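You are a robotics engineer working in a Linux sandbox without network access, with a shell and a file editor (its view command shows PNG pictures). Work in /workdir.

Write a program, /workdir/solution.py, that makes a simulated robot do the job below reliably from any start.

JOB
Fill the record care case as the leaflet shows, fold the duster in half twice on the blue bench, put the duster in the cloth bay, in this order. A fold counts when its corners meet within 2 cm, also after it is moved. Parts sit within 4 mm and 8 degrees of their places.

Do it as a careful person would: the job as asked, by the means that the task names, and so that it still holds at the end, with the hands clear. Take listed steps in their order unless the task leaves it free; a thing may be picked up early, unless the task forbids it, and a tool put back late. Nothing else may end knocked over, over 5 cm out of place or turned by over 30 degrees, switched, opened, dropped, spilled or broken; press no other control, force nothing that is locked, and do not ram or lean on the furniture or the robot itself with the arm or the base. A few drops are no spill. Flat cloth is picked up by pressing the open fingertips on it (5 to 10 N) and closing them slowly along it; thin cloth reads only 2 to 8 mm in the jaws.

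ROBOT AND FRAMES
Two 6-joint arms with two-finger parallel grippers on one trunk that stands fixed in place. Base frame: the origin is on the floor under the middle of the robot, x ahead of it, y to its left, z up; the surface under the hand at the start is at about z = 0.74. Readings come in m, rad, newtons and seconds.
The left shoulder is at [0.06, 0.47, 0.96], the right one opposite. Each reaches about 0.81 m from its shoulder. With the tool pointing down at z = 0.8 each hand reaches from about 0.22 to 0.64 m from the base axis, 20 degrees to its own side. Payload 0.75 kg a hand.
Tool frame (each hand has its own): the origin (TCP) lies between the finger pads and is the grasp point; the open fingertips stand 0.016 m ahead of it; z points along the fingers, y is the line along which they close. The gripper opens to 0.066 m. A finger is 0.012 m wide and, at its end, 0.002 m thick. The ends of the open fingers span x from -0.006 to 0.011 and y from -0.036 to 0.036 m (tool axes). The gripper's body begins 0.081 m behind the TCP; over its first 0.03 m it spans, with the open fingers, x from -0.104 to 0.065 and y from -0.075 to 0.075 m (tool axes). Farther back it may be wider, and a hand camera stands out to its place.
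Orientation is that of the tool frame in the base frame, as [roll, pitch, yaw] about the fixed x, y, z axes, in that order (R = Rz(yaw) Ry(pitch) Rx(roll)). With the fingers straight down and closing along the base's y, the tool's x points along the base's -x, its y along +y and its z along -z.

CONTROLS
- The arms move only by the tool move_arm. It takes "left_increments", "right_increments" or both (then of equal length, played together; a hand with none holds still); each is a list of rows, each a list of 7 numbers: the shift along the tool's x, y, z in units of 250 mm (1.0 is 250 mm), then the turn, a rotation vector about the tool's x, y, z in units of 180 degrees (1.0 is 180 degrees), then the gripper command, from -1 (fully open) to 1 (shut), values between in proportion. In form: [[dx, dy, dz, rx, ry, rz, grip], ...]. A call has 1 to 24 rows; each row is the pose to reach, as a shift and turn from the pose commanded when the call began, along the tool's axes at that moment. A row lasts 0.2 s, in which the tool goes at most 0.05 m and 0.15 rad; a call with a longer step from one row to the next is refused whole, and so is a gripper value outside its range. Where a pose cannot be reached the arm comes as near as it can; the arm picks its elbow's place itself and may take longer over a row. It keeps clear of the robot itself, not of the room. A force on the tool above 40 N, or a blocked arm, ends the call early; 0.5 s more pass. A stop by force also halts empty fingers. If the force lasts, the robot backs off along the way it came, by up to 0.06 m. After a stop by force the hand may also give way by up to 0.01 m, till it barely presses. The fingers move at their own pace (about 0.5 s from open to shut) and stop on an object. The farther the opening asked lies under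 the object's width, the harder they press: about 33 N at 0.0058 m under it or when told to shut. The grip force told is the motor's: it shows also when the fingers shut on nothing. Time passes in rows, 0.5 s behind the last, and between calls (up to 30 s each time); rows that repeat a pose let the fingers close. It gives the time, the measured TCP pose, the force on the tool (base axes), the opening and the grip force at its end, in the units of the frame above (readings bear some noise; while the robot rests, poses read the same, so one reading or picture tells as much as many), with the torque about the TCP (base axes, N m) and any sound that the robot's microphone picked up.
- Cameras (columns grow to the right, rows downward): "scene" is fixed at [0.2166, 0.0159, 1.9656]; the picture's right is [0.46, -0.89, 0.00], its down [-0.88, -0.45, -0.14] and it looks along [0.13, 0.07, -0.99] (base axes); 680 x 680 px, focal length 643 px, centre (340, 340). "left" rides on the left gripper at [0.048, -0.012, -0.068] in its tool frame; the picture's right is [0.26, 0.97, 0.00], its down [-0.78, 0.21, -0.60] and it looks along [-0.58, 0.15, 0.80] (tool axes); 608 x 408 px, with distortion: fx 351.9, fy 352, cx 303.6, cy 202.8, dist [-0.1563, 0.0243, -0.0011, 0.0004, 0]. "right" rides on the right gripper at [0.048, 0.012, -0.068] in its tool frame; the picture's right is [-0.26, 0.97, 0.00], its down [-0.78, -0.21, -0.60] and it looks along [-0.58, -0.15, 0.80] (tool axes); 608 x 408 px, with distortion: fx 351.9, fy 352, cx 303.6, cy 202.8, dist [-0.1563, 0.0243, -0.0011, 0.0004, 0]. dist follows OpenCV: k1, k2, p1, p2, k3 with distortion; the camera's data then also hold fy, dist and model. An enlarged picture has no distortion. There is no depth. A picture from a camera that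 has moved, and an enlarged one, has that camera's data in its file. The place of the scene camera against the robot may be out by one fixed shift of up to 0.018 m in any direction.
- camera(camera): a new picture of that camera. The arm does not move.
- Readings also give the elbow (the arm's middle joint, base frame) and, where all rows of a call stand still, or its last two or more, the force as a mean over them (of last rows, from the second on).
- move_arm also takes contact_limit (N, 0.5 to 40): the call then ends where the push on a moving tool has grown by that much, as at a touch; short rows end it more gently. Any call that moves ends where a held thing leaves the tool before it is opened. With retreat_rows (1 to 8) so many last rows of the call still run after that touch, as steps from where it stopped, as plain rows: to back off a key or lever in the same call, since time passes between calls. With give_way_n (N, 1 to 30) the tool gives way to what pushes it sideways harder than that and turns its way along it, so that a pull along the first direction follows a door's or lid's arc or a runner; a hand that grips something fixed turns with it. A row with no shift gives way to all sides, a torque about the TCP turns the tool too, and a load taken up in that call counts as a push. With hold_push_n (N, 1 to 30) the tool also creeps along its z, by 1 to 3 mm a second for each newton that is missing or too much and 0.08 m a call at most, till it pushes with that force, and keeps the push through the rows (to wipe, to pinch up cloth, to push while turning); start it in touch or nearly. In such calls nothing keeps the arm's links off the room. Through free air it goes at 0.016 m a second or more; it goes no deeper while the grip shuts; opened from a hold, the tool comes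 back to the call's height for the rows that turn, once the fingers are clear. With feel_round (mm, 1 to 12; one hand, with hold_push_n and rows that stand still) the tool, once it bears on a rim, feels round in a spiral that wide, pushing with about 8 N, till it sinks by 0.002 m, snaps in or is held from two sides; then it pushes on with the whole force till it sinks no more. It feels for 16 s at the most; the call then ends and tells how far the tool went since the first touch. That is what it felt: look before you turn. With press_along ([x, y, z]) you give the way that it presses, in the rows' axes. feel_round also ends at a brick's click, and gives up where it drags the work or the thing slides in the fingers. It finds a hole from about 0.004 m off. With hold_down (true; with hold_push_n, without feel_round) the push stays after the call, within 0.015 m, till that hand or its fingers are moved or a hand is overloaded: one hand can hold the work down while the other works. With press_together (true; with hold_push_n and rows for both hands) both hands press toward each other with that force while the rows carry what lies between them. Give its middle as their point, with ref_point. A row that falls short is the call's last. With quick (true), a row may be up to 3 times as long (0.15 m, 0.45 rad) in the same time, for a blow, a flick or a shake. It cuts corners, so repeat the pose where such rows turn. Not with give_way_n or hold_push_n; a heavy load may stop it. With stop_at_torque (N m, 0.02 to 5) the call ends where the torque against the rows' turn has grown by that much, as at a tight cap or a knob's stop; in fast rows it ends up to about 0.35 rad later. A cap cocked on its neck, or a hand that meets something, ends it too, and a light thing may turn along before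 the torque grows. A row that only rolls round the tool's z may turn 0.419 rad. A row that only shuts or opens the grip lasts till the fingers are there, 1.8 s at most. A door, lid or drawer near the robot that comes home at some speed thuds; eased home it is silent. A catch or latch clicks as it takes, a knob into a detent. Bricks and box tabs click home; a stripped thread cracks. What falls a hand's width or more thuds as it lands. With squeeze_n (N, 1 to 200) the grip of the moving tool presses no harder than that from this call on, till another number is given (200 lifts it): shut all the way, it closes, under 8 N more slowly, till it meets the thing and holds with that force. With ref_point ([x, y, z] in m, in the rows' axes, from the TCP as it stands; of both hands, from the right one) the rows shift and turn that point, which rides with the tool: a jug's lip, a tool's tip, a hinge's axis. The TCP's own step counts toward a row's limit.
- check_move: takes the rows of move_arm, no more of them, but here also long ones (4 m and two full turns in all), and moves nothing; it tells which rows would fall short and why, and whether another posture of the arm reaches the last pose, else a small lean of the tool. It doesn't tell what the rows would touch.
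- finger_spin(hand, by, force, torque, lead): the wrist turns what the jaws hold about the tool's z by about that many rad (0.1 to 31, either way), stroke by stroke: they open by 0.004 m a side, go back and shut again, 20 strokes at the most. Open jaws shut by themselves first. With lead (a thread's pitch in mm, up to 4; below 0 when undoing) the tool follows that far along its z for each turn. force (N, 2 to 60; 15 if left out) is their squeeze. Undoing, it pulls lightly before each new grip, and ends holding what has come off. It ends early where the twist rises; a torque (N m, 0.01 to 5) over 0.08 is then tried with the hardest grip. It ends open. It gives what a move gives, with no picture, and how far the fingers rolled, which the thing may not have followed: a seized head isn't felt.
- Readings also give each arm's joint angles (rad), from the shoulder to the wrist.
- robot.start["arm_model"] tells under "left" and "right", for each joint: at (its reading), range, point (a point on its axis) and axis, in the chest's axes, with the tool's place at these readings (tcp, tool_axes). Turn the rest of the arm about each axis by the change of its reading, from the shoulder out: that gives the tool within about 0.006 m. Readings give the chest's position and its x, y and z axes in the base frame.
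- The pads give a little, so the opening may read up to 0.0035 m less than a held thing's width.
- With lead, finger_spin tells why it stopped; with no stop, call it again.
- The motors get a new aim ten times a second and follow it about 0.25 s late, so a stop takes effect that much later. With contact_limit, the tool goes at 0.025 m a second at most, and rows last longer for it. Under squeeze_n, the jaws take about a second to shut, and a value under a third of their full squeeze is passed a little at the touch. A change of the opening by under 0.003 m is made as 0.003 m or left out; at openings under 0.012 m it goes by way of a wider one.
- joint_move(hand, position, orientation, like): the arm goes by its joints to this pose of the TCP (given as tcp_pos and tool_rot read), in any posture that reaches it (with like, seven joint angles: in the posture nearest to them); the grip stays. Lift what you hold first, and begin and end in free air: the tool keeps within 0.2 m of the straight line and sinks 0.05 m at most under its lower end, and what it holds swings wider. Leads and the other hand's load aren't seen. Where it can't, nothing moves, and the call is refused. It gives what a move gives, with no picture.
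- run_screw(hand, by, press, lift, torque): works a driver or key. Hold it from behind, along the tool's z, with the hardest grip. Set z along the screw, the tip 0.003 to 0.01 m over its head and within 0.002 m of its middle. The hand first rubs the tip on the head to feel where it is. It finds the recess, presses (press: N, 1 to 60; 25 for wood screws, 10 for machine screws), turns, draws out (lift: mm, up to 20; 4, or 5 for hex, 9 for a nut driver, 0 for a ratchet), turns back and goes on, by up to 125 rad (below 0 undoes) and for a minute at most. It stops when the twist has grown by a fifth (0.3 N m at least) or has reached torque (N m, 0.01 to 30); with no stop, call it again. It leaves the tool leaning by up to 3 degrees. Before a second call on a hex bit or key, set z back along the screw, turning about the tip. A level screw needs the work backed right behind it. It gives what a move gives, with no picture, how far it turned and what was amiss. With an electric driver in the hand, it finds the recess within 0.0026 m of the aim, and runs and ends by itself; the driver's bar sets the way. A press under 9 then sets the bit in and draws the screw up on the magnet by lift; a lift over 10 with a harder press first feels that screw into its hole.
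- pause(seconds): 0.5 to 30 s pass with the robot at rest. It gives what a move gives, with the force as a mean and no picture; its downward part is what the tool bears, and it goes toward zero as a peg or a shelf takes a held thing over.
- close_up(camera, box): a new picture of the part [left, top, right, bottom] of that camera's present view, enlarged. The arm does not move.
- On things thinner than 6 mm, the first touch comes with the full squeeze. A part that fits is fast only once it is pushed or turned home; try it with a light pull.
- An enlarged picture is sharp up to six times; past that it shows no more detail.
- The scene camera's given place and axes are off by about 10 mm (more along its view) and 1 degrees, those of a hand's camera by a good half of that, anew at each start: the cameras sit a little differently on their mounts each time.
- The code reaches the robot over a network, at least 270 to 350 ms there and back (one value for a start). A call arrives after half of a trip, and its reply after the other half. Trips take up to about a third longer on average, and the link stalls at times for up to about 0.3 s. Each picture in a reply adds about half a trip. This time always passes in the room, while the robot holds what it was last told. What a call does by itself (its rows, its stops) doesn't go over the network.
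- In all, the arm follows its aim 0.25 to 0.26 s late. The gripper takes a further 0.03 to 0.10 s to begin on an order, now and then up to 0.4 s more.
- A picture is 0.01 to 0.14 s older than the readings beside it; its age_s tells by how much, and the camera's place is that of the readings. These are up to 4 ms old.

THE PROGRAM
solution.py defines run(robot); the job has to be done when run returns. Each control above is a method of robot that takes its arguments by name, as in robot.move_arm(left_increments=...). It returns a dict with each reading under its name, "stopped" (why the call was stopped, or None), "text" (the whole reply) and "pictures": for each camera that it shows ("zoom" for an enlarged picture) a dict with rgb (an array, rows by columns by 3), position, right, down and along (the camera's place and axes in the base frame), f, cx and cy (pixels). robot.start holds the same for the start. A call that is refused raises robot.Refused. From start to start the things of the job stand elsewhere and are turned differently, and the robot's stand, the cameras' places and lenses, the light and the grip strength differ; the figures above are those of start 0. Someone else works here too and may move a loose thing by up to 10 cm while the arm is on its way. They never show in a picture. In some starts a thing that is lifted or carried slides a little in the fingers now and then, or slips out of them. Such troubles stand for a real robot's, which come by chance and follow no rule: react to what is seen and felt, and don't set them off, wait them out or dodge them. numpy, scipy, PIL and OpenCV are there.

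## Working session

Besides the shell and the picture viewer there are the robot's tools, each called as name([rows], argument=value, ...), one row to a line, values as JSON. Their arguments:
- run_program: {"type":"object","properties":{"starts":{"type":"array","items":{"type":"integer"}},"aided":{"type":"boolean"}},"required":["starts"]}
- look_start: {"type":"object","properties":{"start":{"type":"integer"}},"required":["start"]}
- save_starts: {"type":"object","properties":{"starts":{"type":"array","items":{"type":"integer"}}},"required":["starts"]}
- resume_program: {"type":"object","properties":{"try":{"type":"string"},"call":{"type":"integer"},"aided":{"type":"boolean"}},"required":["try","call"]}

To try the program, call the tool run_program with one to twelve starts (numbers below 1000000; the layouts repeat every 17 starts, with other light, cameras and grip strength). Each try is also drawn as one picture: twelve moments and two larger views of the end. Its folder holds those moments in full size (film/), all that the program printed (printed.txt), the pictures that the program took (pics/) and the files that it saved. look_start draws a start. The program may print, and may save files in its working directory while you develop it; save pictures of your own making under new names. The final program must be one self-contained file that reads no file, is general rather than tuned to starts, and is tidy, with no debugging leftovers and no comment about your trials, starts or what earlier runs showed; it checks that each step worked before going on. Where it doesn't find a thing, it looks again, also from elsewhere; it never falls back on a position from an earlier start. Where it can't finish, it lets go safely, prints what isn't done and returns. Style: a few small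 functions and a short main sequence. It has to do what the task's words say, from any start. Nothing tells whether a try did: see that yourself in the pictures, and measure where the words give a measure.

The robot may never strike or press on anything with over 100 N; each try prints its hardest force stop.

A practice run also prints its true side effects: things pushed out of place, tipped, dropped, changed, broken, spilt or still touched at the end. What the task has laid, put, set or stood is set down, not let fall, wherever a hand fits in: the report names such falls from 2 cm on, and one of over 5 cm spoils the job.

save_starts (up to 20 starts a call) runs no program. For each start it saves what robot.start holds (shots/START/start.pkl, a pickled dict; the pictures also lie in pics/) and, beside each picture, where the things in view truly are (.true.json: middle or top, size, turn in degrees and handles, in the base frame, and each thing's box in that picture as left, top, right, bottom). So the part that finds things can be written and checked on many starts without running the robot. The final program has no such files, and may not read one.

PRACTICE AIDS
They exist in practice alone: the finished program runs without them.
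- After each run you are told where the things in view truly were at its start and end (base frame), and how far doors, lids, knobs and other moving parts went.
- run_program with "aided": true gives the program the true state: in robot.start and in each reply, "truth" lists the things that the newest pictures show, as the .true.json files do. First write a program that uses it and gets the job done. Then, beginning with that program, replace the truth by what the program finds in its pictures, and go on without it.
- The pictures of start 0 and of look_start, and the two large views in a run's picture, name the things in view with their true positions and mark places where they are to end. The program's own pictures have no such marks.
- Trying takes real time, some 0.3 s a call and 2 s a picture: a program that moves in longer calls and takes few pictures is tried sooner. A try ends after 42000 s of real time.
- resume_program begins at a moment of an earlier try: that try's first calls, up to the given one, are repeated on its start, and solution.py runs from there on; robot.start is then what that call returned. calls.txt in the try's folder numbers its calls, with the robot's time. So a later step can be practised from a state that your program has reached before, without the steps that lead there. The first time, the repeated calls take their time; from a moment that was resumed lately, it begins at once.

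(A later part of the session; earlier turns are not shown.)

```bash
cd /workdir && wc -l src/*.py && ls && ls runs | tail -8
```

```text
  112 src/10_geometry.py
  168 src/20_vision.py
  189 src/25_parts.py
  263 src/30_arm.py
  165 src/35_scene.py
  172 src/40_plan.py
  248 src/50_pack.py
  367 src/60_cloth.py
   45 src/70_main.py
 1729 total
__pycache__
bak
build.sh
cache
cl.sh
core.py
cs.sh
dev.py
e41.py
e44.py
e58.py
e60.py
e61.py
ed.py
f3.py
fin.py
fl.sh
idx.py
mont.py
ms.sh
nt.sh
old
ov.py
pics
pk.py
rc.sh
runs
sc.sh
shots
show.py
sm.sh
solution.py
src
start0
t10.py
t40.py
t41.py
t42.py
t43.py
t44.py
t45.py
tools.py
tr.py
trc.py
tv.py
v
141_start100
141_start101
141_start102
141_start103
142_start100
142_start101
142_start102
142_start103
```

```bash
cd /workdir; cat build.sh; cat src/10_geometry.py src/20_vision.py
```

```text
#!/bin/bash
# build.sh [experiment.py] : src -> solution.py (with the harness if an experiment is named)
cd /workdir; python3 idx.py; cat src/*.py > core.py
if [ -n "$1" ]; then cat core.py dev.py "$@" > solution.py; else cp core.py solution.py; fi
python3 -m py_compile solution.py
"""Fill the record care case, fold the duster twice and lay it in the cloth bay.

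All poses are 4x4 matrices in one room frame: that of the scene camera, levelled on the case.
The case also serves as the target on which both arms are calibrated.
"""
from collections import namedtuple
from contextlib import suppress
from copy import copy
from functools import cache
from itertools import product

import cv2
import numpy as np
from scipy.optimize import least_squares
from scipy.spatial import ConvexHull
from scipy.spatial.transform import Rotation

BENCH = 0.74


class Unfinished(Exception):
    """A step of the job could not be done."""


class Retry(Exception):
    """Things are not as they were seen, or an arm was stopped; the step begins anew with a fresh look."""


# ---------------------------------------------------------------- geometry

def pose(shift=(0, 0, 0), turn=(0, 0, 0)):
    T = np.eye(4)
    T[:3, :3] = cv2.Rodrigues(np.array(turn, float))[0]
    T[:3, 3] = shift
    return T


def flat(x, y, z, yaw=0.0):
    return pose((x, y, z), (0, 0, yaw))


def inv(T):
    U = np.eye(4)
    U[:3, :3] = T[:3, :3].T
    U[:3, 3] = -U[:3, :3] @ T[:3, 3]
    return U


def apply(T, points):
    return np.asarray(points) @ T[:3, :3].T + T[:3, 3]


def twist(T):
    """Shift and rotation vector of a pose."""
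    return np.r_[T[:3, 3], Rotation.from_matrix(T[:3, :3]).as_rotvec()]


def bearing(v):
    return np.arctan2(v[1], v[0])


def heading(T):
    return bearing(T[:, 0])


def raised(T, height):
    return pose((0, 0, height)) @ T


def blend(A, B, share):
    step = share * twist(inv(A) @ B)
    return A @ pose(step[:3], step[3:])


def tool(point, yaw, tilt=0.0):
    """Tool pose with the fingers down, leaning by tilt toward the heading yaw; they close across it."""
    return pose(point, (0, 0, yaw)) @ pose(turn=(0, np.pi - tilt, 0))


def unit(v):
    return v / (np.linalg.norm(v, axis=-1, keepdims=True) + 1e-12)


def lift(points, z):
    return np.c_[points, np.broadcast_to(z, len(points))]


def grid(*axes):
    return np.stack(np.meshgrid(*axes, indexing="ij"), -1).reshape(-1, len(axes))


def outside(core, radius, points):
    """Signed distance in the plane from a rectangle of half size core, grown by radius."""
    d = np.abs(points[..., :2]) - core
    return np.linalg.norm(np.maximum(d, 0), axis=-1) + np.minimum(d.max(-1), 0) - radius


def outline(core, radius, spacing):
    """Points round that grown rectangle, and their outward normals."""
    points, normals = [], []
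    if radius > 0:
        count = 4 * int(np.ceil(radius * np.pi / 2 / spacing))
        angle = (np.arange(count) + 0.5) * 2 * np.pi / count
        normals.append(np.c_[np.cos(angle), np.sin(angle)])
        points.append(np.sign(normals[0]) * core + radius * normals[0])
    for axis, sign in product((0, 1), (-1, 1)):
        count = int(2 * core[1 - axis] / spacing)
        along = ((np.arange(count) + 0.5) / max(count, 1) * 2 - 1) * core[1 - axis]
        normals.append(np.tile(sign * np.eye(2)[axis], (count, 1)))
        points.append(normals[-1] * (core[axis] + radius) + np.outer(along, np.eye(2)[1 - axis]))
    return np.vstack(points), np.vstack(normals)


# ---------------------------------------------------------------- pictures

class View:
    """A picture with its lens and its camera's pose: as told, and as corrected (T)."""

    def __init__(self, picture):
        self.rgb = picture["rgb"]
        self.smooth = cv2.GaussianBlur(self.rgb.astype(np.float32), (0, 0), 0.8)
        self.focal = np.array([picture["f"], picture.get("fy", picture["f"])])
        self.centre = np.array([picture["cx"], picture["cy"]]) - 0.5
        self.dist = np.array(picture.get("dist", np.zeros(5)), float)
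        axes = np.column_stack([picture[k] for k in ("right", "down", "along")])
        self.told = self.T = pose(picture["position"], Rotation.from_matrix(axes).as_rotvec())
        self.hidden = np.zeros(self.rgb.shape[:2], np.uint8)
        sample = self.smooth[::8, ::8].reshape(-1, 3) + 8
        blue = sample[:, 2] / sample[:, 0]
        self.bench = np.median(sample[blue >= np.quantile(blue, 0.7)], axis=0)  # the bluest large thing in a wide view

    def project(self, points):
        d = (points - self.T[:3, 3]) @ self.T[:3, :3]
        depth = np.maximum(d[..., 2], 1e-3)
        x, y = d[..., 0] / depth, d[..., 1] / depth
        k1, k2, p1, p2, k3 = self.dist
        r2 = np.minimum(x * x + y * y, 2.0)
        gain = 1 + r2 * (k1 + r2 * (k2 + r2 * k3))
        bent = [x * gain + 2 * p1 * x * y + p2 * (r2 + 2 * x * x), y * gain + 2 * p2 * x * y + p1 * (r2 + 2 * y * y)]
        return np.stack(bent, -1) * self.focal + self.centre

    def shows(self, pixels, margin=3):
        height, width = self.hidden.shape
        u, v = np.moveaxis(np.clip(pixels, 0, (width - 1, height - 1)).astype(int), -1, 0)
        return (u >= margin) & (u < width - margin) & (v >= margin) & (v < height - margin) & (self.hidden[v, u] == 0)

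    def colours(self, pixels):
        """Colours at a table of pixels (rows x columns x 2)."""
        return cv2.remap(self.smooth, pixels.astype(np.float32), None, cv2.INTER_LINEAR, borderMode=cv2.BORDER_REPLICATE)

    def tints(self, pixels):
        """Those colours against that of the bench, as PAINTS has them."""
        return np.log((self.colours(pixels) + 8) / self.bench) @ np.array([[3, 0, 1], [-3, -3, 1], [0, 3, 1]]) / 3

    def top_view(self, xs, ys, z):
        """The picture as a map of the plane at height z, and where it is known."""
        pixels = self.project(lift(grid(xs, ys), z)).reshape(len(xs), len(ys), 2)
        return self.colours(pixels), self.shows(pixels)


def edge_pixels(view, edges, T):
    """Those edge points of a model at T that the view can see, with their pixels and normals there."""
    points, tangents = edges(apply(inv(T), view.T[:3, 3]))
    pixels = view.project(apply(T, points))
    along = unit(view.project(apply(T, points + 1e-4 * tangents)) - pixels)
    seen = view.shows(pixels)
    return points[seen], pixels[seen], along[seen] @ [[0, -1], [1, 0]]


def find_edges(view, pixels, normals, span, signed):
    """Offset and strength of the sharpest step in colour (signed: rise in red) along each normal."""
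    steps = np.arange(-span - 1, span + 1.01, 0.5)
    line = pixels[:, None] + steps[:, None] * normals[:, None]
    side = (normals @ [[0, 1], [-1, 0]])[:, None]
    profile = sum(view.colours(line + k * side) for k in (-1, 0, 1)) / 3
    rise = profile[:, 2:] - profile[:, :-2]
    rise = rise[..., 0] if signed else np.linalg.norm(rise, axis=-1) / 1.5
    peak = (rise[:, 1:-1] >= rise[:, :-2]) & (rise[:, 1:-1] >= rise[:, 2:])
    merit = peak * np.sqrt(np.maximum(rise[:, 1:-1], 0)) * np.exp(-0.7 * (steps[2:-2] / span) ** 2)
    best = merit.argmax(1)
    a, b, c = (rise[np.arange(len(best)), best + k] for k in range(3))
    offset = steps[best + 2] + 0.25 * np.clip((a - c) / np.minimum(a - 2 * b + c, -1e-6), -1, 1)
    return offset, np.where(merit.max(1) > 0, b, 0)


def align(view, edges, T, sigma, spans, signed=False):
    """Move a model from T, about as far as sigma allows, till its edges lie on those of the picture.

    Gives the pose, the share of its edges that were found there, and the pose's information matrix.
    """
    start, prior, share, information = T, np.diag(1 / np.square(sigma)), 0.0, np.zeros((6, 6))
    for span in spans:
        points, pixels, normals = edge_pixels(view, edges, T)
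        if len(points) < 25:
            return T, 0.0, information
        offset, strength = find_edges(view, pixels, normals, span, signed)
        moved = [view.project(apply(T @ pose(d[:3], d[3:]), points)) for d in 1e-6 * np.eye(6)]
        J = ((np.array(moved) - pixels) * normals).sum(-1).T / 1e-6
        drift, step = twist(inv(start) @ T), np.zeros(6)
        for scale in span / np.array([1.5, 2.5, 4, 4]):
            weight = np.clip((strength - 1.5) / 6, 0, 1) / (1 + ((offset - J @ step) / scale) ** 2) / scale ** 2
            information = J.T @ (weight[:, None] * J) / 4
            step = np.linalg.solve(information + prior, J.T @ (weight * offset) / 4 - prior @ drift)
        T = T @ pose(step[:3], step[3:])
        share = np.mean((np.abs(offset - J @ step) < span / 2) & (strength > 3))
    return T, share, information


# ---------------------------------------------------------------- the case

FLOOR, FOAM, RIM = 0.006, 0.018, 0.030
DEPTH = FOAM - FLOOR
CASE = np.array([0.1025, 0.185])
TRAY = (0.0, -0.098), (0.0965, 0.081), 0.0
BAY = (0.0, 0.084), (0.0965, 0.095), 0.0
POCKETS = {  # middle, half size and radius, in the order of the leaflet
    "bubble level": ((0.0, -0.158), (0, 0), 0.015),
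    "single adapter": ((0.0, -0.109), (0, 0), 0.020),
    "record weight": ((0.0, -0.049), (0, 0), 0.026),
    "spare stylus pod": ((-0.066, -0.154), (0.016, 0.016), 0.0),
    "record brush": ((-0.066, -0.070), (0.017, 0.047), 0.0),
    "stylus fluid bottle": ((0.066, -0.102), (0, 0), 0.013),
    "stylus brush": ((0.066, -0.154), (0, 0), 0.010),
    "wash bottle": ((0.066, -0.046), (0, 0), 0.018),
}


def within(shape, points):
    middle, core, radius = shape
    return -outside(core, radius, points[..., :2] - middle)


def case_edges(eye):
    """The edges of the case that can be seen from eye, each directed with its lighter side to the left."""
    found = []

    def depth(shape, points, z):
        return within(shape, eye + (points - eye) * (z - eye[2]) / (points[:, 2:] - eye[2]))

    def add(points, lighter, seen):
        found.append((points[seen], lift(lighter[seen] @ [[0, -1], [1, 0]], 0)))

    for pocket in POCKETS.values():
        points, out = outline(pocket[1], pocket[2], 0.003)
        top, bottom = lift(points + pocket[0], FOAM), lift(points + pocket[0], FLOOR)
        add(top, -out, (depth(pocket, top, FLOOR) > 0.001) & (depth(TRAY, top, RIM) > 0.001))
        add(top, out, (depth(pocket, top, FLOOR) < -0.003) & (depth(TRAY, top, RIM) > 0.001))
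        add(bottom, -out, (depth(pocket, bottom, FOAM) > 0.001) & (depth(TRAY, bottom, RIM) > 0.001))
    points, out = outline(CASE, 0, 0.006)
    add(lift(points, RIM), -out, ((eye[:2] - points) * out).sum(1) < -0.005)
    points, out = outline(TRAY[1], 0, 0.006)
    facing = ((eye[:2] - points - TRAY[0]) * out).sum(1)
    add(lift(points + TRAY[0], RIM), out, facing > 0.005)
    add(lift(points + TRAY[0], FOAM), out, facing < -0.005)
    return tuple(np.vstack(part) for part in zip(*found))


def match_case(view, around, span, yaws):
    """Where a map of the case's light wood best matches the view, within span of a point."""
    cell, half = 0.004, 0.22
    ticks = np.arange(-span - half, span + half, cell)
    colours, known = view.top_view(around[0] + ticks, around[1] + ticks, BENCH + FOAM)
    wood = np.clip((colours[..., 0] - 0.75 * colours[..., 2]) / np.median(view.smooth[..., 1]), 0.25, 0.6)
    wood = np.where(known, wood - 0.4, 0).astype(np.float32)
    inner, best = np.arange(-half, half, cell), (-np.inf,)
    for yaw in yaws:
        points = apply(flat(0, 0, 0, -yaw), lift(grid(inner, inner), 0))
        light = (within(TRAY, points) < 0) | np.any([within(p, points) > 0.001 for p in POCKETS.values()], axis=0)
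        edge = outside(CASE, 0, points)
        model = np.where(edge < 0, np.where(within(BAY, points) > 0.01, 0.3, 2.0 * light - 1), -1.0 * (edge < 0.012))
        scores = cv2.matchTemplate(wood, model.reshape(len(inner), -1).astype(np.float32), cv2.TM_CCORR)
        _, score, _, (column, row) = cv2.minMaxLoc(scores)
        if score > best[0]:
            best = score, flat(around[0] + ticks[row] + half, around[1] + ticks[column] + half, BENCH, yaw)
    return best[1]


def fit_case(view, guess, sigma=(0.02, 0.02, 0.02, 0.05, 0.05, 0.1), spans=(12, 9, 6, 4, 2.5, 1.5, 1.5)):
    return align(view, case_edges, guess, sigma, spans, signed=True)
```

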